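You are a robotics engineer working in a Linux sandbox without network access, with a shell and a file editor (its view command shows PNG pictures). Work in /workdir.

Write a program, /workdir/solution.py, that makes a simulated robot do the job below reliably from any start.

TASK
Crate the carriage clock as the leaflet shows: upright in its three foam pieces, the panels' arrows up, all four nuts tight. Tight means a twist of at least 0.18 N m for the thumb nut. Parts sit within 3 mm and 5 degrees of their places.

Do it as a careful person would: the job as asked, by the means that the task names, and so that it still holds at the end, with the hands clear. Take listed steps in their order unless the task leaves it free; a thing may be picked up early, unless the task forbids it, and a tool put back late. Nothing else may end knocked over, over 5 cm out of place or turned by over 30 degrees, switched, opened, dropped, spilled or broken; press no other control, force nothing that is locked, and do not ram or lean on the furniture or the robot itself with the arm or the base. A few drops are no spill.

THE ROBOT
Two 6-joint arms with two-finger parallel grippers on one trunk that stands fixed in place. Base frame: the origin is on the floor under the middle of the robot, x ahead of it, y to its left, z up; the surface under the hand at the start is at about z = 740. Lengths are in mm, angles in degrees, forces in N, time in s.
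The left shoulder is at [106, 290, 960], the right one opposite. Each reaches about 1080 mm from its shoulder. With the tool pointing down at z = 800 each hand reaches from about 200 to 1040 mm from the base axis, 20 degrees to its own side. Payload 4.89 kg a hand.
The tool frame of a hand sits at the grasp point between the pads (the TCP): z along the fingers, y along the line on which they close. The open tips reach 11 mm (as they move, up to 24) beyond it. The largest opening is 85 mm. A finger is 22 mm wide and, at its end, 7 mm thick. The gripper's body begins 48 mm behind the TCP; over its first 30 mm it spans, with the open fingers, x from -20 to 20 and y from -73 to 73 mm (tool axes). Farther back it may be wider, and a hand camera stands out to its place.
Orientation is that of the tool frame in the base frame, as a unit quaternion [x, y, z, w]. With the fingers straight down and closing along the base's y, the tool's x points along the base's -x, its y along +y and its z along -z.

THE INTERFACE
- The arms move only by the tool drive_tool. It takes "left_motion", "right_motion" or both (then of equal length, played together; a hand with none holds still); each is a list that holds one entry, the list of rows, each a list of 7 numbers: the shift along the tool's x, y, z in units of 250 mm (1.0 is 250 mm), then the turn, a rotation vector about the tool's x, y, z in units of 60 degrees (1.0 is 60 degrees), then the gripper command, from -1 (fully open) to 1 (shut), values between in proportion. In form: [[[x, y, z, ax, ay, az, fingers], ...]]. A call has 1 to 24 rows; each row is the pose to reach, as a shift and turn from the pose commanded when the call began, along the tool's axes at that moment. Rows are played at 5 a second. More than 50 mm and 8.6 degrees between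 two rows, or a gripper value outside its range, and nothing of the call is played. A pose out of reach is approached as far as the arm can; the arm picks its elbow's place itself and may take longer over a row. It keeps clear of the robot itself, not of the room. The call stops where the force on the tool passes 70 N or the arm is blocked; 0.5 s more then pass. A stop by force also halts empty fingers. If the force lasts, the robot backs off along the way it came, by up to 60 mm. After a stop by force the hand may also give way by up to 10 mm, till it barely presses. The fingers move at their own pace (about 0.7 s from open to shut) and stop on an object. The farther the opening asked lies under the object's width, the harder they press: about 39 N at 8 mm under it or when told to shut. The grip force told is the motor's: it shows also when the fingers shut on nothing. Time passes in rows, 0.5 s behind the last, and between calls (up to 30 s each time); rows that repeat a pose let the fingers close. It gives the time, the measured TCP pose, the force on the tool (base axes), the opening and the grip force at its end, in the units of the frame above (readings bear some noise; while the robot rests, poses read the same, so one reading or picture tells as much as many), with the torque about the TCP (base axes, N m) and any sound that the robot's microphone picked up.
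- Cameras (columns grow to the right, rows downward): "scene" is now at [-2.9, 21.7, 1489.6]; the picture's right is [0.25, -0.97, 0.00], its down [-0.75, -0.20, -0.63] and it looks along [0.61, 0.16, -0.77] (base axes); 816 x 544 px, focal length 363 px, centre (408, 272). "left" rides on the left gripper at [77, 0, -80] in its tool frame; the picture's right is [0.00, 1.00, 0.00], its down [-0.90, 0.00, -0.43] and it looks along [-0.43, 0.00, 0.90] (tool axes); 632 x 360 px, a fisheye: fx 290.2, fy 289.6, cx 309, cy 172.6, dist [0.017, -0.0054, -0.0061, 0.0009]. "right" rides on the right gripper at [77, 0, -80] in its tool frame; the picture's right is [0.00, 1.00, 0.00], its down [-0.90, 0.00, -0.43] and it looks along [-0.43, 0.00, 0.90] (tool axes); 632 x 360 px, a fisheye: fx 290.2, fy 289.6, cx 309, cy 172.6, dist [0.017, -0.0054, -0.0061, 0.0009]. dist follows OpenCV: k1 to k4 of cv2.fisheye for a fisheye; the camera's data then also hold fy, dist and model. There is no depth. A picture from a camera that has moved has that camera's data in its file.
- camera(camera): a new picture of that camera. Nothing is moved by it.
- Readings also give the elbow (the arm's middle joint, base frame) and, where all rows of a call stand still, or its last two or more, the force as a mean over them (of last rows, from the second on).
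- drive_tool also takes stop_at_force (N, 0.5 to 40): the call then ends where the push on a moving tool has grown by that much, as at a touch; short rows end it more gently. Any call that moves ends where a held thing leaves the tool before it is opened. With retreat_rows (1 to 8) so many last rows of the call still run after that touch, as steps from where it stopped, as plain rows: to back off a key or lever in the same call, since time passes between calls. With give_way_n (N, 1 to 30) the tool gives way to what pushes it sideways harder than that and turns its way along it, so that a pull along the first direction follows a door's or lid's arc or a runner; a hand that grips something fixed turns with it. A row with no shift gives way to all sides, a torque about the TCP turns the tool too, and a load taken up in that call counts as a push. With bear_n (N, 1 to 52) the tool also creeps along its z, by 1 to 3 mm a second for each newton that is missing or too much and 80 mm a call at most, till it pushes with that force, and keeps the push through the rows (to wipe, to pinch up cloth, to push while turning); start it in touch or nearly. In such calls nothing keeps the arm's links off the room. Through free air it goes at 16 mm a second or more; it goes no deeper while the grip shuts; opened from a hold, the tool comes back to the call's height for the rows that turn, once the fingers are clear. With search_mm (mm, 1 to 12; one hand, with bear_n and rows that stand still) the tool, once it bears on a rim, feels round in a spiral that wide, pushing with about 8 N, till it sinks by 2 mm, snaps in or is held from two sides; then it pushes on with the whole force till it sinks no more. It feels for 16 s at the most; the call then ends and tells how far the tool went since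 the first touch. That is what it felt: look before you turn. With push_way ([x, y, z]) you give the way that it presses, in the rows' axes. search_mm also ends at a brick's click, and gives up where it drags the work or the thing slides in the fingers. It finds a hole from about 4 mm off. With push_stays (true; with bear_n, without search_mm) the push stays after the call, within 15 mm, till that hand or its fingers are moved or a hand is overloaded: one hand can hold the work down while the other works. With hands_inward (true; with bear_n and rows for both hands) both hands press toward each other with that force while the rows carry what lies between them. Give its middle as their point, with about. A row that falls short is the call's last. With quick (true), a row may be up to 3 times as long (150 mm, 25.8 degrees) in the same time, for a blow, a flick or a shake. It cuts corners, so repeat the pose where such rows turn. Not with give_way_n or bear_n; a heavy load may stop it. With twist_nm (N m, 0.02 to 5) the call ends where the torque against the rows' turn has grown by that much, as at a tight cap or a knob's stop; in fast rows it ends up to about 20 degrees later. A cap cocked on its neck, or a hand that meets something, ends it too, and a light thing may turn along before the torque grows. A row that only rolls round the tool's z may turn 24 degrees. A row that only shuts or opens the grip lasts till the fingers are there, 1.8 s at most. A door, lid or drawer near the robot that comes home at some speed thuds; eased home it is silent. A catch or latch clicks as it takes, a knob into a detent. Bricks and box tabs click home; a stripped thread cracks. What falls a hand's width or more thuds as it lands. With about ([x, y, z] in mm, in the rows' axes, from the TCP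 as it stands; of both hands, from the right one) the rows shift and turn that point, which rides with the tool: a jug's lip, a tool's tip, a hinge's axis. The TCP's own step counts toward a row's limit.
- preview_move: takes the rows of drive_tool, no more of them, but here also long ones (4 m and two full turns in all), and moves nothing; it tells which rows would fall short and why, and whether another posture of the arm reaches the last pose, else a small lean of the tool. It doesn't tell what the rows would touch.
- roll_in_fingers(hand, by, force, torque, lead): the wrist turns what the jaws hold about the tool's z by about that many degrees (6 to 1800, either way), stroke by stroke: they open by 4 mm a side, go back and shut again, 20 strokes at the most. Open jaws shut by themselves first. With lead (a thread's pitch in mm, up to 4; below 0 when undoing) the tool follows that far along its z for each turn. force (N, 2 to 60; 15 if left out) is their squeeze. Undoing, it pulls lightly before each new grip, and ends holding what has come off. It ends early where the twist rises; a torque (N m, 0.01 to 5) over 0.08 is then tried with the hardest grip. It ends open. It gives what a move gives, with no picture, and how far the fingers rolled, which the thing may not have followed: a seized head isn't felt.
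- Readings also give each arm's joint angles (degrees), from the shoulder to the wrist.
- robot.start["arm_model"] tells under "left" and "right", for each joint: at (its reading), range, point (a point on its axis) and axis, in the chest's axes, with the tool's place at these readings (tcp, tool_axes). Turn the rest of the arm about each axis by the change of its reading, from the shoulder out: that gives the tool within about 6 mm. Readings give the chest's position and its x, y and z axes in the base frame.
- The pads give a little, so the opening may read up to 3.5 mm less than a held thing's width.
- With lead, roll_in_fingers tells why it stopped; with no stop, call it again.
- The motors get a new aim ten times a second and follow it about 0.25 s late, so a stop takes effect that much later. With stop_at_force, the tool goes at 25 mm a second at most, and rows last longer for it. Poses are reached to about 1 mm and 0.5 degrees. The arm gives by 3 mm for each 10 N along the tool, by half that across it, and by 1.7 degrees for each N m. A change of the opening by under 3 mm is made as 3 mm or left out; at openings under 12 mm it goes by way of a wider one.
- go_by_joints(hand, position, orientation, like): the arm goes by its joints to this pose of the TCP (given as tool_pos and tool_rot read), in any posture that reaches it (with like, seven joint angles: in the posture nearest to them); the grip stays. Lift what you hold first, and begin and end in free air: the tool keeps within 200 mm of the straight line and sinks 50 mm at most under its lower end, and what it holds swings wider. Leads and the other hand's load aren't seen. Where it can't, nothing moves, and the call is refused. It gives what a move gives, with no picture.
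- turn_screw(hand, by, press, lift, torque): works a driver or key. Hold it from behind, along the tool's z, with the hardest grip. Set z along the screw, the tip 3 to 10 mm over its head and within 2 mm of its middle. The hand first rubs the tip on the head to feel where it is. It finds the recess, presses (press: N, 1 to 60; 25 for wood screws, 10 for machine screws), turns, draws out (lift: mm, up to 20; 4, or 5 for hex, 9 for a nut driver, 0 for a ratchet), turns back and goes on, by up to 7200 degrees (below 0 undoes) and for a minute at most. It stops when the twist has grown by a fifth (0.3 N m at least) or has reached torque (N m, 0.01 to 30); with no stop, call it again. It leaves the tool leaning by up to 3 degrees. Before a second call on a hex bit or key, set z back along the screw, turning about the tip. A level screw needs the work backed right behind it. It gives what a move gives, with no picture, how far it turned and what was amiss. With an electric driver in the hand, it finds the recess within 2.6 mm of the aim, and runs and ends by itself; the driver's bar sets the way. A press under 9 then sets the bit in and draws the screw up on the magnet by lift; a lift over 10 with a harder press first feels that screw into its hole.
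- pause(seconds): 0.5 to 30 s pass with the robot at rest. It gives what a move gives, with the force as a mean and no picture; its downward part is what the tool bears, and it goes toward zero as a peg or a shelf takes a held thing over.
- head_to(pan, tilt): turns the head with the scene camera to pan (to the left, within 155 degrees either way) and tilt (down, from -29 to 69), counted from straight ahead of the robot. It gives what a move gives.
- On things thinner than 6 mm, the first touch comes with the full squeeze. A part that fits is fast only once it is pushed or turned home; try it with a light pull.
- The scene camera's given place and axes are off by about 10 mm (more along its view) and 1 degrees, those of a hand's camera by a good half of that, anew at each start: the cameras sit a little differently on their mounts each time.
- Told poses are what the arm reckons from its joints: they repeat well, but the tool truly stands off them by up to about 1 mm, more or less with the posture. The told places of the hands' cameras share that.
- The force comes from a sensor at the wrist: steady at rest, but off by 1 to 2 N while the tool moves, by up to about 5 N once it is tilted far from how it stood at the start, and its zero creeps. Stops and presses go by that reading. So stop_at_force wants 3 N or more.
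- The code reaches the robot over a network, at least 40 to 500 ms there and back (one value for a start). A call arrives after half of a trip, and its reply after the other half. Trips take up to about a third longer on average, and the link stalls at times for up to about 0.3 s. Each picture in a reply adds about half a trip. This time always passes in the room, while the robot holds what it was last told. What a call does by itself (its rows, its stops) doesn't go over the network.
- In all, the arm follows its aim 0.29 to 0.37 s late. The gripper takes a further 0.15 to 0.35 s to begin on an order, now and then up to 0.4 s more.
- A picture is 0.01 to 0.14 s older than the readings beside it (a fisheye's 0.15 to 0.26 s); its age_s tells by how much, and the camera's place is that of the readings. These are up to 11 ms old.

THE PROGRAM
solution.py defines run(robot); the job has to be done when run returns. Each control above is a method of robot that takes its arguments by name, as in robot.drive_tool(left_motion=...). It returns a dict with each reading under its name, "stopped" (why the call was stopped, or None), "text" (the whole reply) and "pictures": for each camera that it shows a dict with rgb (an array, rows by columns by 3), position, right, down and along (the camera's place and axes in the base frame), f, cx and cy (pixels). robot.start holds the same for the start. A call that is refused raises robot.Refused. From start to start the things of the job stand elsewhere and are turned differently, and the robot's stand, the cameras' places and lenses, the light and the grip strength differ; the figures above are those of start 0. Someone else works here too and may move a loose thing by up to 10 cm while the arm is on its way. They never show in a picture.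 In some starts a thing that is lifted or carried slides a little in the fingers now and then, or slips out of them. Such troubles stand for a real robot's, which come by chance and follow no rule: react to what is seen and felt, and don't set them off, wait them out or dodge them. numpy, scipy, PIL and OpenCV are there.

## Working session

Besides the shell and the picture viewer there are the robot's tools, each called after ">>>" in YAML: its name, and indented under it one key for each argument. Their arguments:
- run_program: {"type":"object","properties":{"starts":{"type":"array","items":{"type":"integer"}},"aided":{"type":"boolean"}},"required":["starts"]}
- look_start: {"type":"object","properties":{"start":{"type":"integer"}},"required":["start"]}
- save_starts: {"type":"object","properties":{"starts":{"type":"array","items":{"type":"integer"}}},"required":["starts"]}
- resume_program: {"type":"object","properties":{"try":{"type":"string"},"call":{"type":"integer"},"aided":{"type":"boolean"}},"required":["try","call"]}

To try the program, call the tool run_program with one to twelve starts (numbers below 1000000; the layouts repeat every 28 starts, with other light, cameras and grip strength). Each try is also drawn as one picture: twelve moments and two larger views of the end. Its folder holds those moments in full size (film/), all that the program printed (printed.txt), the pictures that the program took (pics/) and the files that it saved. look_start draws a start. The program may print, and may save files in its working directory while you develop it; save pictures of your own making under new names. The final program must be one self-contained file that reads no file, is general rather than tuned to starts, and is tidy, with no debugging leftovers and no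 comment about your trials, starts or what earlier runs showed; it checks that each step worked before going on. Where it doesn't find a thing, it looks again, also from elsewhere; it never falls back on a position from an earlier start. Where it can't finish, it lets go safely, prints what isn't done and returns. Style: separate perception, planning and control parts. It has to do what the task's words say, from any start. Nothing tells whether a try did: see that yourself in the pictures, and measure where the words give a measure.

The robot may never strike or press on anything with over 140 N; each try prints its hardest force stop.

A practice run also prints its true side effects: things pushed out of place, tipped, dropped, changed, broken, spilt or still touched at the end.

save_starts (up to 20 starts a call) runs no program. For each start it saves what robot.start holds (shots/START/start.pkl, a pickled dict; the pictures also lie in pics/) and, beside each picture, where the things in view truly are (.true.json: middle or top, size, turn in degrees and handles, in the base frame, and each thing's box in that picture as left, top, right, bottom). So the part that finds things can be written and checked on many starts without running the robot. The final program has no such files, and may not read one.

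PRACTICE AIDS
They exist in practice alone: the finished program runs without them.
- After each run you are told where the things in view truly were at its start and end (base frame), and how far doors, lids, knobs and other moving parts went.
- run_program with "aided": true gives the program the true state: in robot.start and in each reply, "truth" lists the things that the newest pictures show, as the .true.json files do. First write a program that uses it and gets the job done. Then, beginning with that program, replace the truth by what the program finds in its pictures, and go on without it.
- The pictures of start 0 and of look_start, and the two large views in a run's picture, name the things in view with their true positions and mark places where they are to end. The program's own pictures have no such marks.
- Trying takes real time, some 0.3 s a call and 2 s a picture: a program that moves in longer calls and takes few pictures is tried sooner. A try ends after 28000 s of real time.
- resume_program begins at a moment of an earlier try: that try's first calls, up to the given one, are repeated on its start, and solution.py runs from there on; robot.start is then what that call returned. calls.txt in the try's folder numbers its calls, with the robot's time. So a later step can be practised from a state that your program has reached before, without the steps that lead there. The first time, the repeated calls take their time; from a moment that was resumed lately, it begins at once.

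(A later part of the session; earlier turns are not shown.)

View /tmp/a.png

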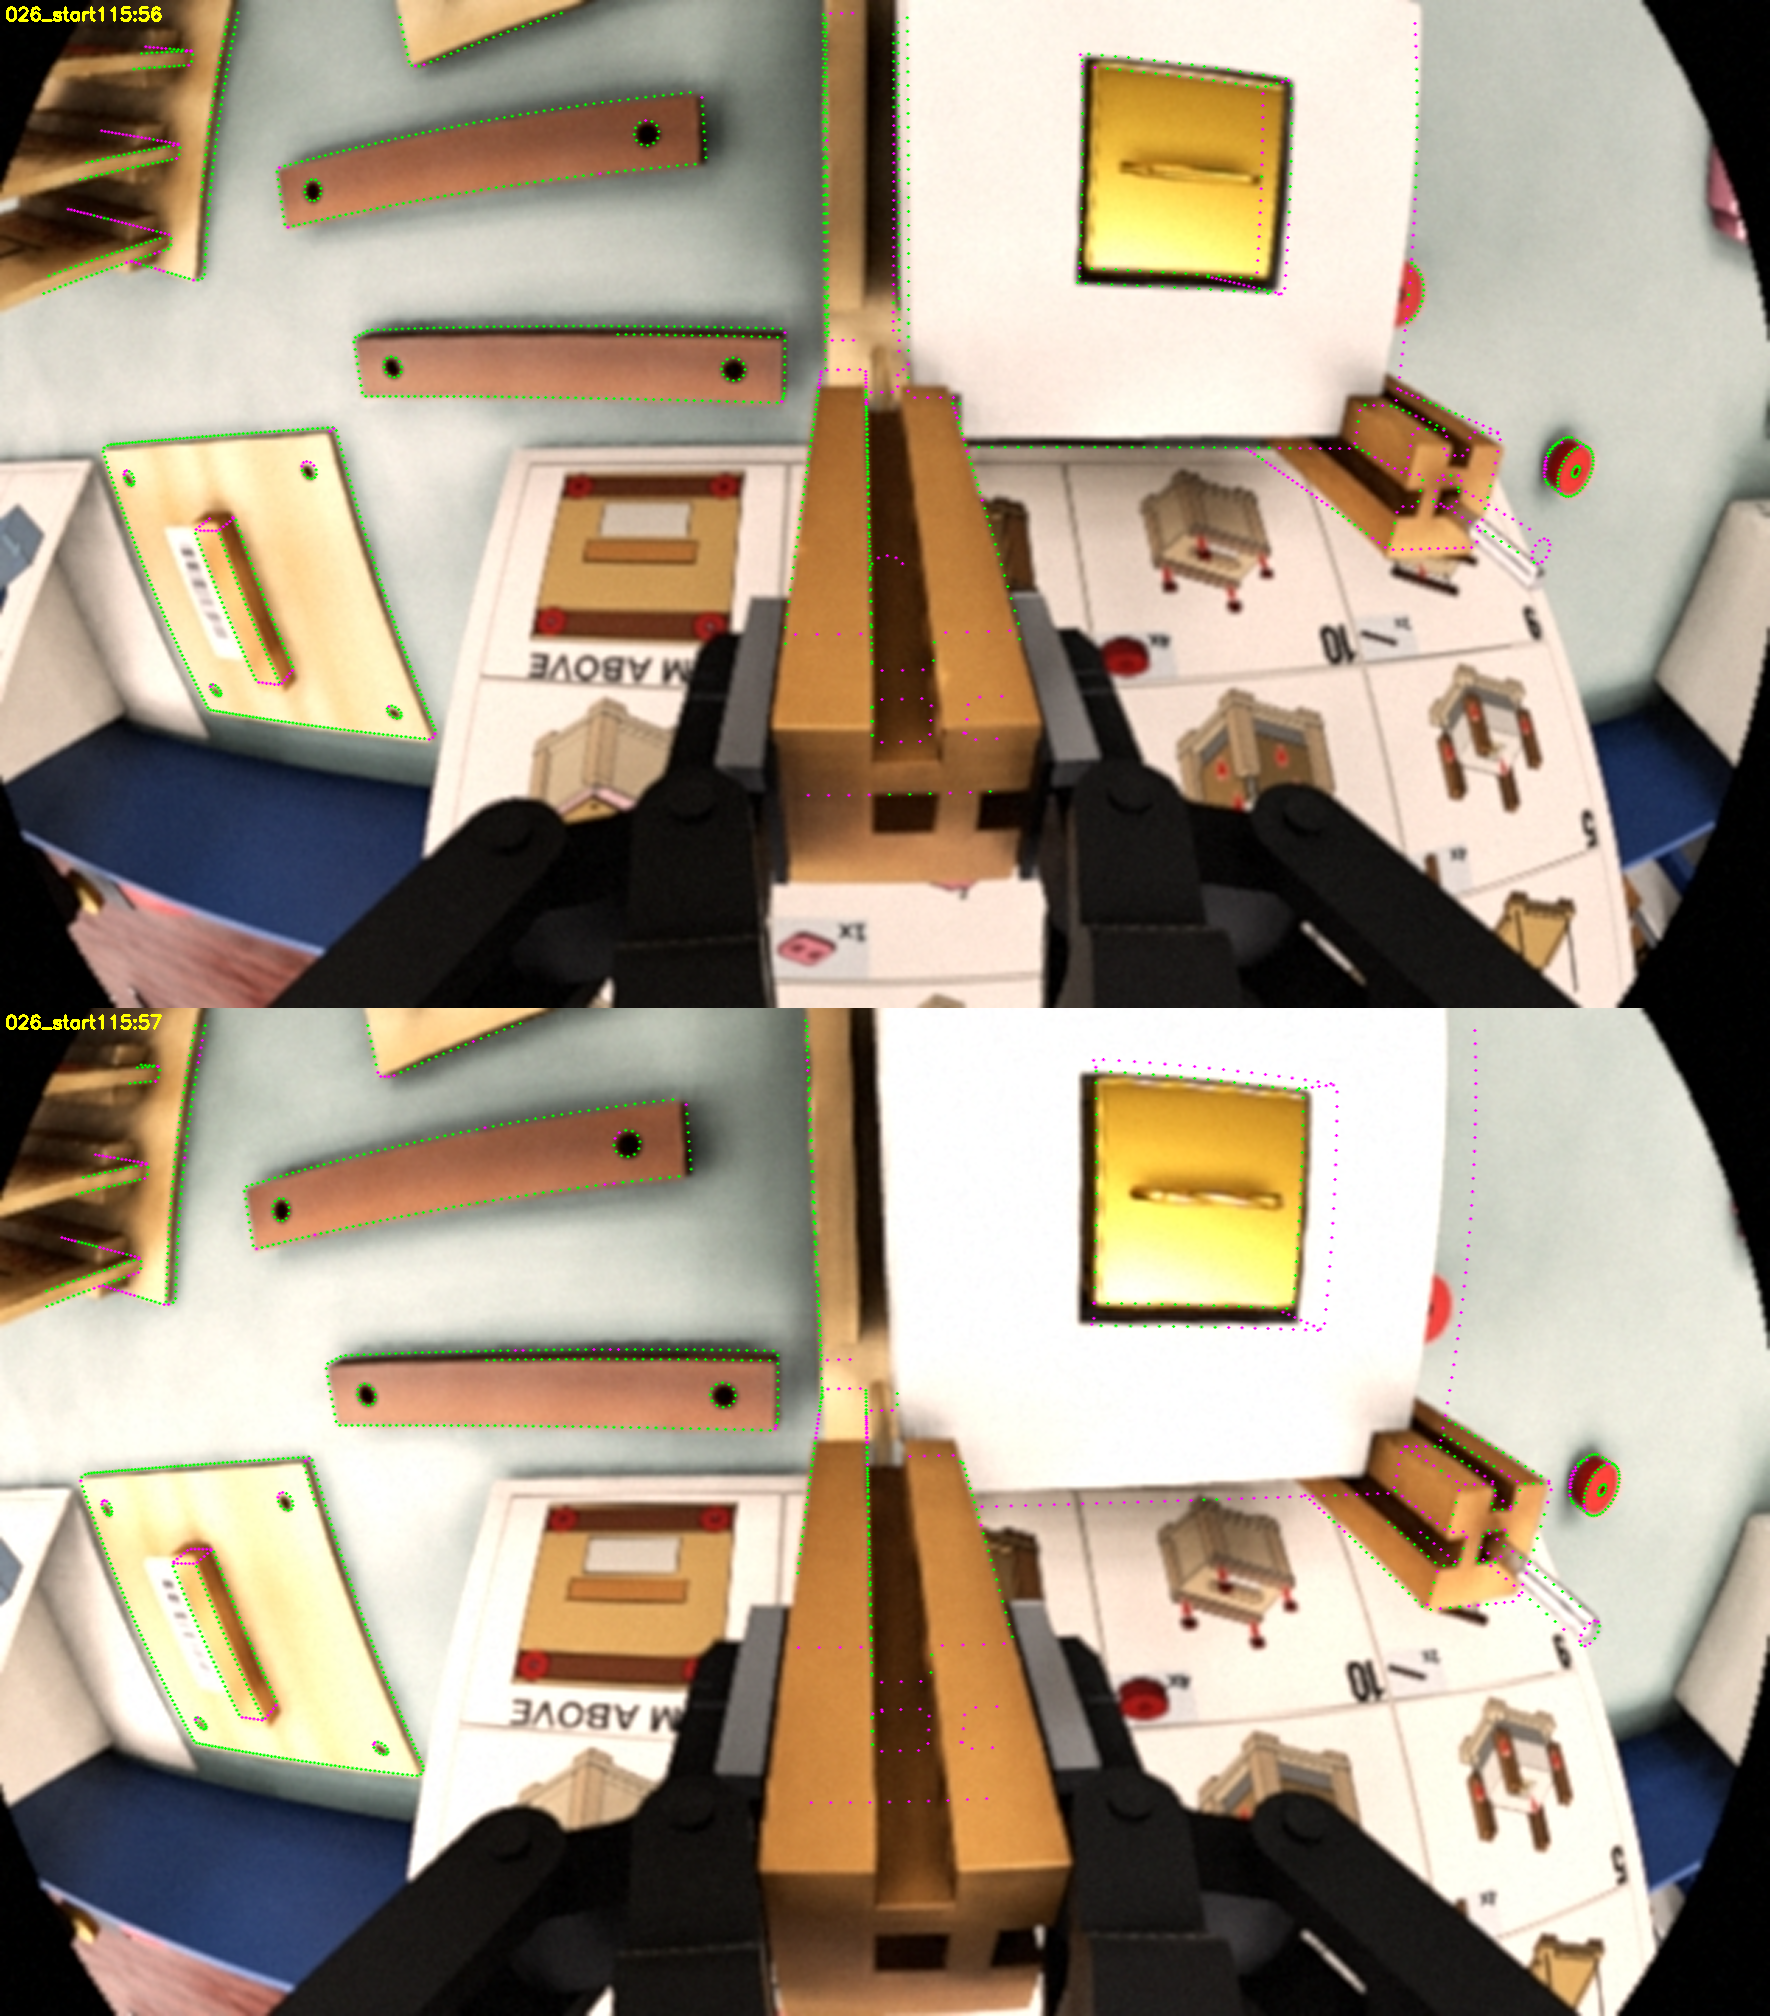

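```bash
cd /workdir; grep -h "seated collar" runs/0{19,22,23,26}_*/log.txt | cut -c1-100; echo; for f in runs/0{19,22,26}_*/log.txt; do awk '/=====/{k=$3} k=="post" && /saf=9/ && /drive/ {print FILENAME, $0}' $f; done | sed 's/ c\[[^]]*\]//' | grep -c . ; for f in runs/0{19,22,26}_*/log.txt; do awk '/=====/{k=$3} k=="post" && /height/ && $2>2 {print FILENAME, $0}' $f; done | grep -v start115; for f in runs/0{19,22,26}_*/log.txt; do awk '/=====/{k=$3} k=="post" && /saf=9 17/' $f; done | grep -o "F\[[^]]*\]" | tr -d 'F[]' | awk '{print int($3+1.5)}' | sort -n | uniq -c
```

```text
  seated collar 0.83 False [ 0.38 -0.06  0.    0.   -0.    0.28]
  seated collar 0.81 False [ 0.29  0.46  0.    0.   -0.01 -0.08]
  seated collar 0.84 False [ 0.22  0.47 -0.   -0.    0.    0.33]
  seated collar 0.85 False [-0.47 -0.51  0.    0.    0.    0.05]
  seated collar 0.85 False [ 0.29 -0.46  0.   -0.    0.   -0.17]
  seated collar 0.88 False [ 0.05 -0.73  0.    0.    0.    0.21]
  seated collar 0.86 False [ 0.43  0.35 -0.   -0.   -0.   -0.07]
  seated collar 0.86 False [ 0.01 -0.38  0.    0.   -0.    0.13]
  seated collar 0.83 False [ 0.14  0.2  -0.   -0.    0.   -0.03]
  seated collar 0.87 False [-0.24 -0.25  0.    0.    0.    0.07]
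  seated collar 0.85 False [ 0.68  0.7  -0.   -0.   -0.    0.08]
  seated collar 0.85 False [-0.43 -0.26  0.    0.    0.    0.01]
  seated collar 0.85 False [-0.44  0.51  0.   -0.   -0.    0.34]
  seated collar 0.83 False [-0.25 -0.04  0.   -0.    0.01 -0.31]
  seated collar 0.85 False [ 1.03  0.57 -0.   -0.    0.    0.05]
  seated collar 0.83 False [-0.26 -0.06  0.   -0.    0.    0.18]
  seated collar 0.85 False [-0.58  0.3  -0.   -0.    0.    0.34]
  seated collar 0.85 False [ 0.2   0.08  0.   -0.   -0.   -0.37] [np.float64(0.4)]
  seated collar 0.78 False [-0.38 -1.51  0.   -0.    0.    0.32] [np.float64(1.8)]
  seated collar 0.72 False [-0.59 -1.55  0.    0.    0.    0.53] [np.float64(0.6)]
  seated collar 0.79 False [-0.5  -0.35 -0.   -0.   -0.   -0.38] [np.float64(1.8)]
  seated collar 0.7 False [-0.74 -0.2   0.   -0.    0.   -0.09] [np.float64(0.7)]
  seated collar 0.86 False [-0.22 -0.23 -0.   -0.   -0.   -0.08] [np.float64(0.2)]
  seated collar 0.79 False [ 1.87  0.25 -0.   -0.    0.01 -0.07] [np.float64(0.2)]
  seated collar 0.8 False [ 1.82  0.13  0.   -0.01  0.01 -0.01] [np.float64(0.7)]
  seated collar 0.84 False [ 0.15 -0.28 -0.    0.   -0.    0.23] [np.float64(0.3)]
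  seated collar 0.86 False [ 0.07  0.13  0.   -0.   -0.   -0.03] [np.float64(0.3)]
  seated collar 0.84 False [ 0.15  0.13 -0.   -0.   -0.    0.13]
  seated collar 0.81 False [-0.23  1.02  0.    0.   -0.    0.25]
  seated collar 0.87 False [-0.18  0.07 -0.   -0.   -0.   -0.47]
  seated collar 0.83 False [ 0.89  0.75  0.   -0.   -0.    0.29]
  seated collar 0.83 False [-1.12  0.11  0.    0.    0.    0.29]
  seated collar 0.83 False [ 0.03  0.56 -0.   -0.   -0.    0.08]
  seated collar 0.87 False [ 0.59 -1.07 -0.    0.    0.   -0.38]
  seated collar 0.85 False [-0.43  0.23  0.   -0.   -0.   -0.5 ]
  seated collar 0.85 False [ 0.79  0.3  -0.   -0.   -0.    0.42]
  seated collar 0.84 False [ 0.13 -0.22 -0.   -0.   -0.   -0.17]
  seated collar 0.83 False [-0.15 -0.2   0.    0.    0.01 -0.15]
  seated collar 0.84 False [-1.11  0.89  0.   -0.   -0.    0.02]

351
runs/019_start61/log.txt   height 145.68
runs/019_start61/log.txt   height 29.98
runs/019_start65/log.txt   height 2.68
runs/019_start66/log.txt   height 7.41
runs/019_start70/log.txt   height 146.52
runs/019_start70/log.txt   height 146.52
runs/026_start122/log.txt   height 7.64
runs/026_start139/log.txt   height 3.2
runs/026_start139/log.txt   height 3.2
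      1 -1
     17 0
     75 1
     21 2
      1 3
      1 4
```

```bash
cd /workdir; for f in runs/0{19,22,26}_*/log.txt; do awk '/=====/{k=$3} /height/ && ($2>2.5 && k!="collar" && k!="nut" || $2>9) {print FILENAME, k, $0}' $f; done | grep -v "start115" | awk '{printf "%s %s %s\n",$1,$2,$4}' | sed 's/runs.//; s/.log.txt//' | awk '{key=$1" "$2; a[key]=a[key]" "$3} END{for(k in a) print k, a[k]}' | sort | cut -c1-150; cat dev/x_drop.py
```

```text
019_start56 nut  13.04 16.36 16.39
019_start57 nut  13.91 14.98 15.28 15.42
019_start58 panel  101.93 100.93
019_start60 nut  14.85 15.71
019_start61 nut  18.08
019_start61 pad  13.33 12.83 9.28 8.08
019_start61 post  145.68 29.98
019_start63 panel  103.82 103.22
019_start64 panel  101.41 101.11
019_start65 nut  16.35 16.03 16.66 14.92
019_start65 post  2.68
019_start66 panel  3.18 3.18
019_start66 post  7.41
019_start69 nut  15.94 16.18
019_start70 nut  15.93 16.79 14.76 16.69
019_start70 pad  13.26 10.76 9.66
019_start70 panel  4.0 3.9
019_start70 post  146.52 146.52
022_start74 nut  14.81
022_start82 collar  43.79
022_start82 nut  14.77 14.25 15.43
022_start83 nut  16.25 16.75
022_start86 nut  16.04 16.85
022_start86 pad  11.88 10.28 8.48 7.28 13.57 3.27
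026_start113 bar  29.51 29.21
026_start113 panel  5.75 5.75
026_start118 bar  31.26 31.16
026_start119 nut  14.6
026_start119 pad  13.72
026_start120 collar  42.78
026_start122 post  7.64
026_start124 clock  18.53 17.83 17.43 17.23
026_start124 collar  43.01
026_start129 pad  13.26 11.76 10.06 9.06 14.15 13.05 12.9 12.3 11.28 10.88
026_start129 panel  4.01 3.81
026_start135 panel  85.62 85.42 86.82 86.52
026_start136 nut  13.94 16.01 14.24
026_start136 pad  2.68
026_start139 clock  3.73
026_start139 nut  15.93
026_start139 post  3.2 3.2
# practice only: provoke drops and misplacements
import re as _re
_m=_re.search(r'start(\d+)',os.getcwd()); START=int(_m.group(1)) if _m else 0
_rnd=np.random.default_rng(START)
DROPS={}
for _k,_slots,_p in (('cradle',[0],.5),('clock',[1],.4),('collar',[2],.5),('post',[3,4,5,6],.7),('panel',[9,10],.3),('pad',[11],.7),('top',[12],.7),('bar',[13,14],1.),('nut',[15],1.)):
    _n=int(_rnd.choice(_slots)); _h=_rnd.uniform(70,135)
    if _rnd.random()<globals().get('CHANCE',{}).get(_k,_p): DROPS[_n]=_h
SPECIAL=globals().get('SPECIALS',{}).get(START)
if SPECIAL: DROPS={n:h for n,h in DROPS.items() if n>2}
note('INJECT',DROPS,SPECIAL)
_lift=Job.lift
def lift(self,plan):
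    n=self.slots.index(self.to_do[0])
    if n not in DROPS or plan.part.kind!=self.to_do[0].kind: return _lift(self,plan)
    arm=self.arm; h=DROPS.pop(n); touch=arm.touch; z0=arm.tool[2,3]
    def dropping(*way,**k):
        del arm.touch
        top=way[-1][0]; r=touch(*way[:-1],(at_height(top,min(z0+h,top[2,3])),30),**k)
        if r: return r
        hold=HOLDS[plan.part.kind]; note('PRINT injected drop',plan.part.kind,'%.0f'%(arm.tool[2,3]-z0))
        arm.set_opening(hold.openings[0] if hold.soft else hold.width+7); self.link.drive({arm:[arm.commanded]*3}); arm.set_opening(hold.width if hold.soft else 0)
        return None
    arm.touch=dropping
    return _lift(self,plan)
Job.lift=lift
_pack2=Job.pack; DONE=set()
def pack(self,slot):
    if SPECIAL=='cradle' and slot.kind=='cradle' and not DONE:
        slot.bias=(2.8,0); slot.play=(9,9)
    if SPECIAL=='cradle' and slot.kind=='clock' and not DONE:
        slot.bias=(2.8,0)
    if SPECIAL=='cradle' and slot.kind=='collar' and not DONE:
        DONE.add(1); self.slots[0].bias=self.slots[1].bias=(0,0); self.slots[0].play=(1.2,.9)
    if SPECIAL=='clock' and slot.kind=='clock' and not DONE:
        c=self.scene.loose('clock')[0]; slot.T=slot.T@pose(rot=rot_z(90)); chk=self.check
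        def check(part,s):
            del self.check; DONE.add(1); slot.T=leaflet()[1].T; return chk(part,s)
        slot.T=leaflet()[1].T@pose(rot=rot_z(90)); self.check=check
    if SPECIAL=='collar' and slot.kind=='collar' and not DONE:
        slot.bias=(0,2.4); chk=self.check
        def check(part,s):
            del self.check; DONE.add(1); slot.bias=(0,0); return chk(part,s)
        self.check=check
    return _pack2(self,slot)
Job.pack=pack
```

```bash
cd /workdir; W=170 dev/lg 026 129 "===== 11" | sed 's/ c\[[^]]*\]//' | head -120; W=170 dev/lg 026 119 "===== 11" | sed 's/ c\[[^]]*\]//' | head -36
```

```text
===== 11 pad call 272 t 689.6 real 1838
== plan pad left slot [606 416 750] tilt 0 lean 0 heading 4 open 58 58 cost 4.83
   #273 drive r  1 t 691.4 [604.5 71.8 946.1] F[0.5 -0.7 -0.1] w 22.1 0.1   e[-0.3 0.1 -0.2] a0.0
   #274 drive r  11 t 694.8 [497.8 -332.0 1014.2] F[0.2 -0.3 0.1] w 22.1 0.0   e[0.0 -0.4 -2.0] a0.3
   #275 drive r  11 t 698.0 [399.7 -699.6 1079.4] F[0.1 0.0 0.6] w 22.1 0.0   e[-0.3 0.4 -0.6] a0.5
   #276 drive l  19 t 702.8 [632.3 65.6 969.3] F[0.7 1.0 1.1] w 47.9 0.0   e[-0.4 -0.3 -0.8] a0.2
  view 95 l
  crate [0.81] 1061 [-0.08 -0.77  0.31  0.01 -0.01 -0.2 ]
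   #278 drive l  12 t 706.7 [605.6 417.2 946.2] F[0.5 -0.1 0.9] w 58.0 0.2   e[-0.8 0.4 -0.1] a0.3
   #279 drive l saf=5 3 t 711.2 [606.2 416.5 859.4] F[0.8 0.2 1.0] w 58.0 0.1   e[-0.2 -0.3 0.3] a0.2
  view 96 l
  track pad [0.75] [ 0.15 -1.21 -0.9  -0.01 -0.01 -0.06]
   #281 drive l saf=4.0 2 t 714.8 [608.2 416.5 804.9] F[0.8 0.4 1.1] w 58.0 0.1   e[0.6 -0.5 -0.3] a0.3
  view 97 l
  track pad [0.73] [ 0.07  0.49  0.6  -0.02  0.01 -0.03]
   #283 drive l saf=4.0 8 t 718.5 [606.8 417.3 764.1] F[0.6 0.7 1.6] w 58.0 0.1   e[-0.3 0.3 0.3] a0.4
  short [ 0.27  0.3  -0.26  0.12 -0.33 -0.08]
   #284 drive l  2 t 720.4 [606.8 417.3 764.1] F[0.4 0.5 1.4] w 77.6 0.0   e[0.0 0.0 0.0] a0.0
   #285 drive l saf=5.5 5 t 726.4 [606.9 416.7 889.0] F[1.0 0.1 0.3] w 77.6 0.1   e[0.1 -0.6 -0.3] a0.0
  view 98 l
  load pad [0.61 0.7  0.37 0.65] [-0.33  0.11 -4.23 -0.09 -0.1  -0.  ]
   #287 drive l  17 t 731.5 [672.2 66.4 953.4] F[0.2 0.7 0.8] w 77.6 0.0   e[0.9 0.4 -0.8] a0.2
  view 99 l
  load pad [0.7  0.68 0.67 0.63] [0.05 0.03 0.   0.06 0.08 0.05]
  crate [0.63] 655 [-0.28  0.28  0.17  0.08  0.01 -0.06]
  off 0.85 [ -0.67  -0.22 -46.36]
   #289 drive l saf=5 3 t 735.0 [671.2 66.0 907.4] F[0.7 0.3 0.5] w 77.6 0.1   e[-0.3 -0.2 0.4] a0.1
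  view 100 l
  load pad [0.71 0.7  0.68 0.64] [ 0.06 -0.02 -0.02 -0.04 -0.02 -0.03]
  crate [0.73] 610 [ 0.16 -0.03  0.69  0.02  0.02  0.07]
  off 0.58 [0.48 0.01 0.14]
   #291 drive l saf=4.0 8 t 738.5 [671.6 66.1 887.8] F[1.0 0.6 0.5] w 77.6 0.1 r8 (left hand): TOUCH  
  height 13.26
   #292 drive l saf=4.0 2 t 739.8 [671.6 66.1 886.3] F[1.3 -0.5 0.7] w 77.6 0.0 r2 (left hand): TOUCH  
  height 11.76
   #293 drive l saf=4.0 2 t 741.1 [671.9 66.0 884.6] F[0.7 0.3 0.4] w 77.6 0.1 r2 (left hand): TOUCH  
  height 10.06
   #294 drive l saf=4.0 2 t 742.4 [672.2 66.3 883.6] F[0.1 0.5 1.0] w 77.6 0.2 r2 (left hand): TOUCH  
  height 9.06
  view 101 l
  load pad [0.22 0.3  0.31 0.25 0.24 0.65 0.65 0.25 0.17] [-0.41 -1.85 -2.33  1.7   9.9   0.22]
   #296 drive l saf=4.0 8 t 745.6 [671.1 64.4 883.3] F[0.4 0.9 1.4] w 77.6 0.0 r8 (left hand): TOUCH  
   #297 drive l saf=4.0 4 t 747.3 [671.3 64.7 883.1] F[0.6 0.7 1.7] w 77.6 0.0 r4 (left hand): TOUCH  
  peck 4.5
   #298 drive l saf=4.0 7 t 749.4 [672.7 64.6 883.2] F[0.7 0.8 1.4] w 77.6 0.0 r7 (left hand): TOUCH  
  peck 4.6
   #299 drive l saf=4.0 8 t 751.9 [670.2 65.7 883.6] F[1.0 -0.1 2.0] w 77.6 0.1 r8 (left hand): TOUCH  
  peck 5.0
   #300 drive l saf=4.0 8 t 754.4 [673.1 66.3 882.9] F[0.5 0.0 1.5] w 77.6 0.0 r8 (left hand): TOUCH  
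  peck 4.3
   #301 drive l saf=4.0 8 t 756.8 [670.5 66.6 883.5] F[0.8 1.0 1.9] w 77.6 0.1 r8 (left hand): TOUCH  
  peck 4.9
   #302 drive l saf=4.0 7 t 759.0 [671.4 67.7 883.2] F[0.4 0.3 1.0] w 77.6 0.0 r7 (left hand): TOUCH  
  peck 4.6
   #303 drive l saf=4.0 8 t 761.2 [672.6 63.6 883.2] F[0.6 0.3 1.0] w 77.6 0.1 r7 (left hand): TOUCH  
  peck 4.6
   #304 drive l saf=4.0 8 t 763.6 [670.5 63.9 883.4] F[0.7 0.1 1.0] w 77.6 0.1 r8 (left hand): TOUCH  
  peck 4.8
   #305 drive l saf=4.0 8 t 766.1 [674.5 65.6 882.4] F[0.7 0.3 1.9] w 77.6 0.1 r8 (left hand): TOUCH  
  peck 3.8
   #306 drive l saf=4.0 9 t 768.8 [669.0 65.5 883.2] F[0.3 0.5 1.2] w 77.6 0.0 r9 (left hand): TOUCH  
  peck 4.6
   #307 drive l saf=4.0 9 t 771.5 [673.4 69.1 882.0] F[0.8 0.4 0.8] w 77.6 0.1 r9 (left hand): TOUCH  
  peck 3.4
   #308 drive l saf=4.0 7 t 773.9 [670.4 68.2 882.4] F[1.1 0.5 1.7] w 77.6 0.0 r7 (left hand): TOUCH  
  peck 3.8
   #309 drive l saf=7.0 4 t 777.8 [669.9 68.4 952.1] F[0.9 0.5 0.5] w 77.6 0.1   e[-0.5 0.2 -0.1] a0.2
   #310 drive l  6 t 780.0 [671.9 67.1 956.1] F[1.0 0.2 0.2] w 77.6 0.0   e[0.1 -0.8 0.1] a0.5
   #311 drive l saf=5 1 t 781.1 [672.1 67.2 952.7] F[0.7 -0.1 0.7] w 77.6 0.0   e[0.3 -0.7 0.5] a0.5
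  view 102 l
  load pad [0.71 0.7  0.68 0.64] [ 0.79  1.35 -1.4  -1.28  1.52 -0.08]
  crate [0.72] 527 [-0.08 -0.13  0.34  0.01  0.   -0.06]
  off 3.1 [  0.6   -0.59 -49.03]
   #313 drive l saf=5 3 t 785.0 [672.9 66.1 904.2] F[0.9 -0.3 0.7] w 77.6 0.1   e[0.2 -0.5 0.5] a0.4
  view 103 l
  load pad [0.73 0.71 0.7  0.66] [ 0.05  0.05 -0.07 -0.08  0.1   0.01]
  crate [0.66] 415 [-0.24 -0.04  0.48  0.01  0.01  0.07]
  off 1.25 [-0.15  0.68 -0.45]
   #315 drive l saf=4.0 8 t 788.5 [673.1 67.3 884.9] F[0.6 -0.2 0.5] w 77.6 0.1 r8 (left hand): TOUCH  
  height 14.15
   #316 drive l saf=4.0 2 t 789.8 [673.4 67.0 883.8] F[0.7 0.1 0.7] w 77.6 0.0 r2 (left hand): TOUCH  
  height 13.05
  view 104 l
  load pad [0.07 0.17 0.15 0.11 0.05 0.11 0.04 0.22 0.13] [ 2.37  0.32  0.18 -0.44 10.9  -0.82]
   #318 drive l  2 t 792.6 [672.4 67.2 884.5] F[0.7 -0.1 0.6] w 58.5 0.1   e[-1.0 0.2 0.7] a0.0
SETBACK insert the pad left the fingers
PRINT pad: the pad left the fingers
   #319 drive l  11 t 795.8 [671.2 67.5 1010.6] F[0.6 0.6 0.5] w 58.5 0.0   e[-0.9 0.3 0.6] a0.3
  view 105 l
   #321 drive l  14 t 800.1 [664.1 116.2 1000.1] F[0.4 -0.4 0.8] w 58.5 0.1   e[0.4 -0.2 0.1] a0.3
  view 106 l
   #323 drive l  9 t 803.4 [603.7 125.4 1020.3] F[1.0 0.4 0.2] w 58.5 0.0   e[0.2 0.3 0.3] a0.3
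  view 107 l
   #325 drive l  9 t 806.5 [632.0 66.7 969.6] F[0.6 0.7 1.1] w 58.5 0.1   e[-0.4 -0.5 -0.4] a0.6
  view 108 l
   #327 drive l  9 t 809.9 [603.5 9.2 1020.3] F[0.6 0.3 0.8] w 58.5 0.0   e[0.0 -0.1 0.3] a0.4
  view 109 l
   #329 drive l  9 t 813.1 [664.1 17.9 999.7] F[0.6 0.3 0.6] w 58.5 0.1   e[0.4 -0.1 -0.3] a0.3
  view 110 l
  crate [0.55 0.53 0.47] 6799 [ 0.55 -0.03  0.46  0.07 -0.11 -0.05]
FOUND lacking {} low []
===== 11 pad call 330 t 813.1 real 2222
== plan pad left slot [670  66 876] tilt 11 lean 0 heading -5 open 58 58 cost 2.07
   #331 drive l  20 t 828.3 [691.7 65.7 983.0] F[0.3 -0.3 1.1] w 58.5 0.1   e[0.0 0.2 -0.1] a0.5
  view 111 l
  track pad [0.8] [-0.07  0.73 -0.82  0.32 -0.3  -0.12]
   #333 drive l saf=4.0 2 t 832.2 [681.1 66.6 930.6] F[0.5 0.2 0.9] w 58.5 0.1   e[-0.7 -0.0 0.4] a0.2
  view 112 l
  track pad [0.78] [-0.01 -0.45  0.69 -0.06  0.23  0.11]
   #335 drive l saf=4.0 7 t 835.7 [674.2 66.2 890.1] F[0.5 0.3 1.2] w 58.5 0.1   e[0.6 -0.7 0.4] a0.2
  short [-0.58 -0.64 -0.47 -0.15 -0.05  0.2 ]
   #336 drive l  2 t 841.9 [674.1 66.3 890.1] F[0.8 0.1 1.7] w 78.4 0.0   e[-0.1 0.1 0.0] a0.0
   #337 drive l saf=5.5 3 t 845.8 [674.0 67.0 963.0] F[0.7 0.2 0.5] w 78.4 0.1   e[-0.1 0.7 -0.5] a0.0
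  view 113 l
  load pad [0.73 0.71 0.7  0.66] [-0.07 -0.04 -4.4   0.07  0.16 -0.13]
   #339 drive l  6 t 848.9 [671.8 65.9 957.4] F[0.6 0.2 0.9] w 78.4 0.1   e[-0.2 -0.3 -0.4] a0.3
   #340 drive l saf=5 1 t 850.1 [672.0 66.1 954.5] F[0.2 0.3 1.3] w 78.4 0.0   e[-0.4 -0.1 0.1] a0.3
  view 114 l
  load pad [0.67 0.66 0.64 0.6  0.15 0.58 0.29 0.58 0.58] [-0.06  0.01 -0.    0.01  0.11  0.05]
  crate [0.62] 586 [ 0.11 -0.6   0.42 -0.11  0.02 -0.2 ]
===== 11 pad call 311 t 719.6 real 1940
== plan pad left slot [598 404 748] tilt 0 lean 0 heading -0 open 58 58 cost 2.9
   #312 drive r  1 t 720.9 [610.0 6.8 947.1] F[-0.3 -0.1 -1.1] w 22.0 0.0   e[0.1 -0.1 0.7] a0.0
   #313 drive r  11 t 723.8 [493.3 -382.4 1020.7] F[-0.7 1.0 -1.3] w 22.0 0.1   e[-1.1 -0.3 0.8] a0.2
   #314 drive r  10 t 726.5 [400.3 -699.9 1081.0] F[0.2 1.5 -0.8] w 22.0 0.0   e[0.3 0.1 1.0] a0.4
   #315 drive l  20 t 731.3 [637.8 4.1 970.2] F[-0.4 0.0 0.2] w 47.9 0.0   e[0.0 -0.3 0.0] a0.3
  view 109 l
  crate [0.78] 1089 [ 0.43 -0.37 -0.16  0.01 -0.02 -0.15]
   #317 drive l  13 t 734.9 [600.2 404.4 944.8] F[-0.5 -0.2 0.1] w 58.0 0.0   e[2.0 0.4 -1.0] a0.5
   #318 drive l saf=5 3 t 739.1 [597.9 404.6 857.7] F[-0.6 -0.1 0.3] w 58.0 0.1   e[-0.3 0.6 0.0] a0.2
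  view 110 l
  track pad [0.77] [-1.21 -0.25  0.85  0.    0.05  0.23]
   #320 drive l saf=4.0 2 t 742.1 [597.9 402.8 805.7] F[-0.3 0.5 0.7] w 58.0 0.0   e[-0.6 -0.0 0.2] a0.5
  view 111 l
  track pad [0.74] [ 0.11  0.19  0.38 -0.01 -0.01  0.02]
   #322 drive l saf=4.0 8 t 745.1 [599.0 402.7 764.1] F[0.1 0.0 0.5] w 58.0 0.1   e[0.7 -0.2 0.2] a0.4
  short [-0.74 -0.24 -0.2   0.   -0.33 -0.29]
   #323 drive l  2 t 746.7 [599.0 402.7 764.1] F[0.4 -0.2 0.4] w 77.8 0.1   e[0.0 0.0 0.0] a0.0
   #324 drive l saf=5.5 5 t 752.4 [598.6 402.9 888.8] F[-0.2 -0.3 -0.1] w 77.8 0.0   e[-0.4 0.2 -0.3] a0.0
  view 112 l
  load pad [0.71 0.69 0.68 0.64] [ 0.05 -0.12 -3.98 -0.27 -0.13  0.28]
   #326 drive l  19 t 757.3 [676.8 3.7 954.5] F[-1.2 0.2 -0.8] w 77.8 0.0   e[-1.4 -0.4 0.6] a0.5
  view 113 l
  load pad [0.68 0.66 0.65 0.61 0.16 0.59 0.31 0.59 0.59] [ 0.03 -0.07  0.07 -0.04  0.33 -0.04]
  crate [0.61] 639 [-0.47 -0.37  0.84 -0.07 -0.02 -0.  ]
  off 2.18 [  1.24   0.93 -46.52]
   #328 drive l saf=5 3 t 760.5 [678.3 4.6 908.1] F[-0.4 -0.1 0.4] w 77.8 0.1   e[0.3 -0.0 0.1] a0.2
  view 114 l
  load pad [0.7  0.68 0.67 0.63] [ 0.08  0.01 -0.14  0.12 -0.09  0.02]
  crate [0.67] 557 [-0.5   0.16  0.39 -0.09  0.01  0.33]
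  off 0.7 [ 0.04  0.42 -0.72]
   #330 drive l saf=4.0 8 t 763.4 [678.7 5.2 888.1] F[-0.6 0.4 -0.4] w 77.8 0.0 r8 (left hand): TOUCH  
  height 13.72
   #331 drive l saf=4.0 2 t 764.7 [678.5 5.2 876.8] F[-0.5 -0.3 0.3] w 77.8 0.1   e[0.2 0.2 0.4] a0.2
  height 2.42
   #332 drive l  2 t 766.4 [678.5 5.3 876.7] F[-0.7 0.1 0.4] w 58.3 0.1   e[0.2 0.3 0.3] a0.1
```

```bash
cd /workdir; cp -r src /tmp/src_ctx11; cat dev/tload.py | head -50; cat dev/trace.py; W=170 dev/lg 026 124 "===== 1 " | sed 's/ c\[[^]]*\]//' | head -70
```

```text
"""tload.py RUN kind [starts]: re-track held parts offline along each hold"""
from show import *
import re,builtins,e_scene
from e_scene import *
from g_grasps import HOLDS
out=[]
e_scene.note=lambda *a: out.append(a)
run,kind=sys.argv[1:3]; only=sys.argv[3:]
ims=[]
for d in sorted(glob.glob(f'/workdir/runs/{run}_start*'),key=lambda d:int(d.split('start')[1])):
    if only and d.split('start')[1] not in only: continue
    lines=open(d+'/log.txt').read().split('\n'); T=None; dirty=False
    for i,l in enumerate(lines):
        if l.startswith('== plan'): T=None; dirty=False
        if 'search_mm' in l: dirty=True
        if l.startswith('  load '+kind) and not dirty:
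            n=int(lines[i-1].split()[1]); v,B=get(d.split('/')[-1],n)
            held=[b for b in B if b.on_hand]
            if not held: continue
            old=held[0]; sc=Scene(); sc.bodies=[b for b in B if not b.on_hand]
            if T is None:
                tw=np.array([float(x) for x in re.findall(r'\[([^]]*)\]',l)[-1].split()])
                T=T0=inv(twist_pose(tw))@old.T; print()
            load=Body(kind,T,True,HELD_SHAPES.get(kind))
            w=sc.track_load(load,v,kind in('cradle','collar')); T=load.T
            print(d.split('start')[1],'v%d'%n,out[-1][2],'new',np.round(twist_between(pose(),T@inv(T0)),1),'old',np.round(twist_between(pose(),old.T@inv(T0)),1))
import os, pickle, time, traceback, builtins
np.set_printoptions(suppress=True,precision=2,linewidth=170)
LOG=open('log.txt','w'); T0=time.time(); JOB=[None]; NC=[0]; NV=[0]; PENDING=[]
def note(*a): builtins.print(*[round(float(x),2) if isinstance(x,(float,np.floating)) else x for x in a],file=LOG,flush=True)
def snapshot(job):
    s=job.scene
    return dict(bodies=[(b.kind,b.T,bool(b.sits_on)) for b in s.bodies],clutter=s.clutter,bare=s.bare,mounts={h:(a.mount.T,a.mount.tint) for h,a in job.arms.items()},
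        grips={h:a.grip for h,a in job.arms.items()},arm=job.arm and job.arm.side,to_do=len(job.to_do),surveys=job.surveys,call=NC[0],start=job.start0)
def flush_views():
    job=JOB[0]
    for name,pic,v,load in PENDING:
        pickle.dump(dict(pic=pic,tool=v.tool,w=v.opening,mount=(v.mount.T,v.mount.tint),bodies=[(b.kind,b.world,False) for b in job.scene.bodies]+([(load.kind,load.T,True)] if load else [])),open(name,'wb'))
    PENDING.clear()
_call=Link.call; CMD={}; GOAL={}; _print=builtins.print; NP=[0]
def print(*a):
    note('PRINT',*a); NP[0]+=1
    if NP[0]<3 or str(a[0]).startswith(('Not done','The clock','Stopped','Trace')): _print(*a)
def L(x): return '['+' '.join('%.1f'%v for v in x)+']'
def call(self,name,**kw):
    flush_views()
    for h,a in JOB[0].arms.items(): CMD.setdefault(h,a.tool)
    r=_call(self,name,**kw); NC[0]+=1
    if name!='camera':
        h='left' if 'left_motion' in kw or kw.get('hand')=='left' else 'right'; err=''
        for g,a in JOB[0].arms.items():
            if g+'_motion' in kw and not r['stopped'] and 'bear_n' not in kw:
                row=np.array(kw[g+'_motion'][0][-1]); CMD[g]=CMD[g]@pose(row[:3]*250,spin(row[3:6]*60))
                if g==h and g in GOAL: err='e%s c%s a%.1f'%(L((a.tool-GOAL[g])[:3,3]),L((a.tool-CMD[g])[:3,3]),gap(a.tool,GOAL[g])[1])
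            elif g==h: CMD[g]=a.tool
        opts=' '.join('%s=%s'%(k.replace('stop_at_force','saf'),v) for k,v in kw.items() if 'motion' not in k and k not in('hand','push_way'))
        extra={k:v for k,v in r.items() if not k.startswith(('left','right','chest','head','stopped','stops so')) and k not in('t','text','pictures','truth')}
        stop=(r['stopped'] or '').replace('the force on the tool changed by as much as was asked','TOUCH').replace('stopped in row ','r').split('; the commanded')[0]
        note('   #%d'%NC[0],name[:5],h[0],opts,len(kw.get(h+'_motion',[[]])[0]),'t',r['t'],L(r[h+'_tool_pos']),'F'+L(r[h+'_force']),'w',r[h+'_grip_width'],r[h+'_finger_force'],stop[:150],extra or '',err,'M',r[h+'_ft_torque'])
    self.last=r
    return r
Link.call=call
_rows=Arm.rows
def rows(self,path): GOAL[self.side]=path[-1]; return _rows(self,path)
Arm.rows=rows
_look=Arm.look
def look(self):
    v=_look(self); NV[0]+=1; note('  view',NV[0],self.side[0])
    PENDING.append(('v%03d.pkl'%NV[0],self.link.last['pictures'][self.side],v,self.load)); return v
Arm.look=look
def wrap_method(cls,name,before=None,after=None):
    f=getattr(cls,name)
    def g(self,*a,**k):
        if before: before(self,*a,**k)
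        try: r=f(self,*a,**k)
        except Setback as e:
            if name in('fetch','insert','check','stand_on_bench'): note('SETBACK',name,e)
            raise
        if after: after(self,r,*a,**k)
        return r
    setattr(cls,name,g)
def on_pack(job,slot):
    n=job.slots.index(slot); note('=====',n,slot.kind,'call',NC[0],'t',job.link.readings['t'],'real %.0f'%(time.time()-T0)); pickle.dump(snapshot(job),open('state_%02d%s.pkl'%(n,'_%d'%NC[0] if os.path.exists('state_%02d.pkl'%n) else ''),'wb'))
def on_fetch(job,p):
    note('== plan',p.part.kind,p.side,'slot' if p.slot else 'bench %s'%p.goal[:3,3],np.int_(p.part.centre),'tilt %.0f'%tilt_of(p.part.world),'lean',p.grasp.lean,'heading %.0f'%heading_of(p.pick),'open',p.opening_in,p.opening_out,'cost',getattr(job.planner,'cost',0))
def on_found(sc,r,*a,**k):
    note('FOUND lacking',{k:sc.lacking(k) for k in LOOKS if sc.lacking(k)},'low',[(b.kind,round(b.worth,2),tuple(np.int_(b.centre).tolist())) for b in sc.bodies if getattr(b,'worth',1)<SURE and not b.sits_on])
wrap_method(Job,'pack',on_pack); wrap_method(Job,'fetch',on_fetch)
for n in ('insert','check','stand_on_bench'): wrap_method(Job,n)
wrap_method(Scene,'begin',None,on_found); wrap_method(Scene,'search',None,on_found)
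_init=Job.__init__
def init(self,robot):
    JOB[0]=self
    if RESUME:
        st=pickle.load(open(RESUME,'rb')); 
        for k in ('arm_model','chest position','chest axes'): robot.start.setdefault(k,st['start'][k])
    _init(self,robot); self.start0={k:v for k,v in robot.start.items() if k in('arm_model','chest position','chest axes')}
    if RESUME:
        s=self.scene; s.bodies=[Body(k,T) for k,T,_ in st['bodies']]; s.clutter,s.bare=st['clutter'],st['bare']
        for b,(_,_,on) in zip(s.bodies,st['bodies']): b.sits_on=s.base if on else None
        for b,sl in zip(s.packed(),self.slots): b.slot=sl; assert b.kind==sl.kind
        for h,a in self.arms.items(): a.mount.T,a.mount.tint=st['mounts'][h]; a.grip=st['grips'][h]
        self.arm=self.arms.get(st['arm']); self.surveys=st['surveys']; NC[0]=st['call']
        s.begin=lambda views:None; survey=self.survey
        def skip(): self.survey=survey
        self.survey=skip
Job.__init__=init
_pack=Job.pack
def pack(self,slot):
    if self.slots.index(slot)>=STOP: raise Unfinished('dev stop')
    return _pack(self,slot)
Job.pack=pack
_run=run
def run(robot):
    try: _run(robot)
    except Exception:
        note(traceback.format_exc()); print(traceback.format_exc()[-600:])
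    flush_views(); note('END t',JOB[0].link.readings['t'],'real %.0f'%(time.time()-T0)); pickle.dump(snapshot(JOB[0]),open('state_end.pkl','wb'))
===== 1 clock call 56 t 135.8 real 383
== plan clock left slot [667 267 776] tilt 0 lean 0 heading -20 open 68 68 cost 2.76
   #57 drive l  19 t 141.7 [667.1 267.3 892.9] F[0.5 0.6 0.2] w 68.2 0.0   e[-0.6 -0.1 0.2] a0.2
  view 32 l
  track clock [0.62] [-1.3  -0.7   0.86 -0.06  0.02 -0.22]
   #59 drive l saf=4.0 2 t 145.7 [669.1 267.6 840.7] F[-0.2 0.6 0.5] w 68.2 0.1   e[0.1 0.2 0.1] a0.3
  view 33 l
  track clock [0.64] [0.35 0.02 0.68 0.   0.01 0.35]
   #61 drive l saf=4.0 7 t 149.7 [668.8 267.8 799.2] F[0.1 0.4 -0.1] w 68.2 0.0   e[0.1 0.3 -0.1] a0.4
  short [ 0.01  0.28  0.08 -0.16 -0.19  0.3 ]
   #62 drive l  2 t 152.4 [669.1 267.6 799.2] F[-0.9 0.3 0.1] w 47.9 31.0   e[0.3 -0.2 0.0] a0.3
   #63 drive l saf=7.0 5 t 158.6 [670.1 267.1 923.2] F[0.2 0.6 -3.2] w 47.9 31.0   e[1.0 -0.5 -0.3] a0.0
  view 34 l
  load clock [0.54 0.45 0.39 0.35] [ 0.58 -0.02 -0.    0.    0.   -0.  ]
   #65 drive l  5 t 161.7 [625.3 267.5 985.6] F[0.3 0.0 -3.4] w 47.9 30.6   e[-0.1 0.4 0.4] a0.0
   #66 drive l  18 t 166.6 [625.9 45.5 992.1] F[0.3 0.9 -2.6] w 47.9 31.1   e[0.5 -0.5 0.2] a0.4
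  view 35 l
  load clock [0.5  0.43 0.46 0.32 0.42 0.3  0.28 0.31 0.4 ] [ 0.35  0.05 -0.   -0.    0.    0.  ]
  crate [0.71] 658 [ 0.79  0.13 -0.39 -0.03 -0.1   0.03]
  off 0.84 [  -0.28    0.19 -123.2 ]
   #68 drive l saf=5 5 t 173.6 [626.3 45.5 868.8] F[0.0 0.1 -2.8] w 47.9 30.8   e[0.7 -0.2 -0.1] a0.3
  view 36 l
  load clock [ 0.36  0.45  0.37  0.35 -0.09  0.2   0.35  0.25  0.33] [-1.33 -0.35  3.05  0.37 -1.61 -0.24]
  crate [0.69] 753 [-1.23  0.11 -0.39  0.02 -0.06  0.02]
  off 2.73 [-0.98  0.11  3.19]
   #70 drive l saf=5 4 t 176.4 [624.9 45.7 871.8] F[0.0 0.4 -3.0] w 47.9 30.2   e[-0.4 0.1 -0.2] a0.4
  view 37 l
  load clock [0.59 0.46 0.4  0.36] [ 0.01  0.01  0.   -0.   -0.    0.  ]
  crate [0.72] 649 [ 0.29 -0.18 -0.71  0.02 -0.14  0.05]
  off 0.66 [ 0.27 -0.23 -0.13]
   #72 drive l saf=4.0 13 t 179.9 [625.2 45.7 857.2] F[-0.4 0.7 -3.1] w 47.9 31.0 r7 (left hand): TOUCH  
  height 18.53
   #73 drive l saf=4.0 7 t 181.5 [625.3 45.6 856.5] F[-0.3 0.6 -3.2] w 47.9 30.8 r1 (left hand): TOUCH  
  height 17.83
  view 38 l
  load clock [0.31 0.4  0.35 0.36 0.17 0.3  0.34 0.29 0.3 ] [-1.09 -0.52 -0.35  0.84  1.45  0.1 ]
   #75 drive l saf=4.0 7 t 184.8 [624.7 43.9 856.7] F[-0.4 0.7 -3.1] w 47.9 30.1 r7 (left hand): TOUCH  
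   #76 drive l saf=4.0 4 t 186.4 [624.7 44.0 856.4] F[-0.2 0.5 -3.4] w 47.9 30.2 r3 (left hand): TOUCH  
  peck 4.9
   #77 drive l saf=4.0 7 t 188.6 [626.3 44.1 856.8] F[-0.3 0.8 -2.4] w 47.9 30.8 r6 (left hand): TOUCH  
  peck 5.3
   #78 drive l saf=4.0 8 t 191.1 [624.1 45.5 856.4] F[0.1 0.2 -2.9] w 47.9 30.1 r8 (left hand): TOUCH  
  peck 4.9
   #79 drive l saf=4.0 7 t 193.3 [626.6 45.7 856.5] F[-0.4 0.3 -2.5] w 47.9 30.5 r6 (left hand): TOUCH  
  peck 5.0
   #80 drive l saf=4.0 8 t 195.9 [624.0 46.9 856.0] F[-0.4 0.2 -2.9] w 47.9 30.7 r8 (left hand): TOUCH  
  peck 4.5
   #81 drive l saf=4.0 7 t 198.3 [624.8 46.7 855.7] F[-0.4 0.7 -3.0] w 47.9 30.7 r7 (left hand): TOUCH  
  peck 4.2
   #82 drive l saf=4.0 8 t 201.0 [626.5 42.8 856.1] F[-0.5 0.1 -2.8] w 47.9 31.0 r8 (left hand): TOUCH  
  peck 4.59
   #83 drive l saf=4.0 8 t 203.4 [623.7 43.0 856.0] F[-0.3 0.8 -2.2] w 47.9 30.7 r7 (left hand): TOUCH  
  peck 4.49
   #84 drive l saf=4.0 8 t 206.1 [628.4 46.4 855.5] F[0.1 0.0 -2.7] w 47.9 30.5 r8 (left hand): TOUCH  
  peck 4.0
   #85 drive l saf=4.0 9 t 208.9 [622.2 45.1 855.8] F[-0.4 0.7 -3.2] w 47.9 30.9 r9 (left hand): TOUCH  
  peck 4.3
   #86 drive l saf=4.0 9 t 211.8 [627.0 47.9 854.9] F[-0.6 0.5 -3.1] w 47.9 30.6 r9 (left hand): TOUCH  
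  peck 3.41
   #87 drive l saf=4.0 7 t 214.3 [623.4 47.9 855.0] F[-0.5 0.4 -2.7] w 47.9 31.0 r7 (left hand): TOUCH  
  peck 3.51
   #88 drive l saf=7.0 7 t 221.1 [623.1 46.9 994.8] F[0.1 0.0 -3.0] w 47.9 30.5   e[-0.3 -1.0 0.5] a0.0
   #89 drive l  2 t 222.7 [624.4 44.4 994.0] F[-0.1 0.4 -3.3] w 47.9 30.6   e[-0.2 0.0 -0.3] a0.4
  view 39 l
  load clock [0.41 0.35 0.28 0.26 0.29 0.25 0.24 0.26 0.21] [ 0.54  0.06  0.   -0.    0.    0.  ]
  crate [0.7] 722 [ 0.28  0.05 -0.45  0.01 -0.04  0.  ]
  off 0.69 [   0.35    0.07 -122.42]
   #91 drive l saf=5 4 t 229.7 [625.3 44.8 871.6] F[-0.2 0.4 -2.6] w 47.9 30.5   e[0.5 0.3 0.0] a0.3
  view 40 l
  load clock [ 0.49  0.4   0.32  0.3  -0.09  0.28  0.25  0.19  0.24] [ 0.14 -0.   -0.    0.    0.   -0.  ]
```

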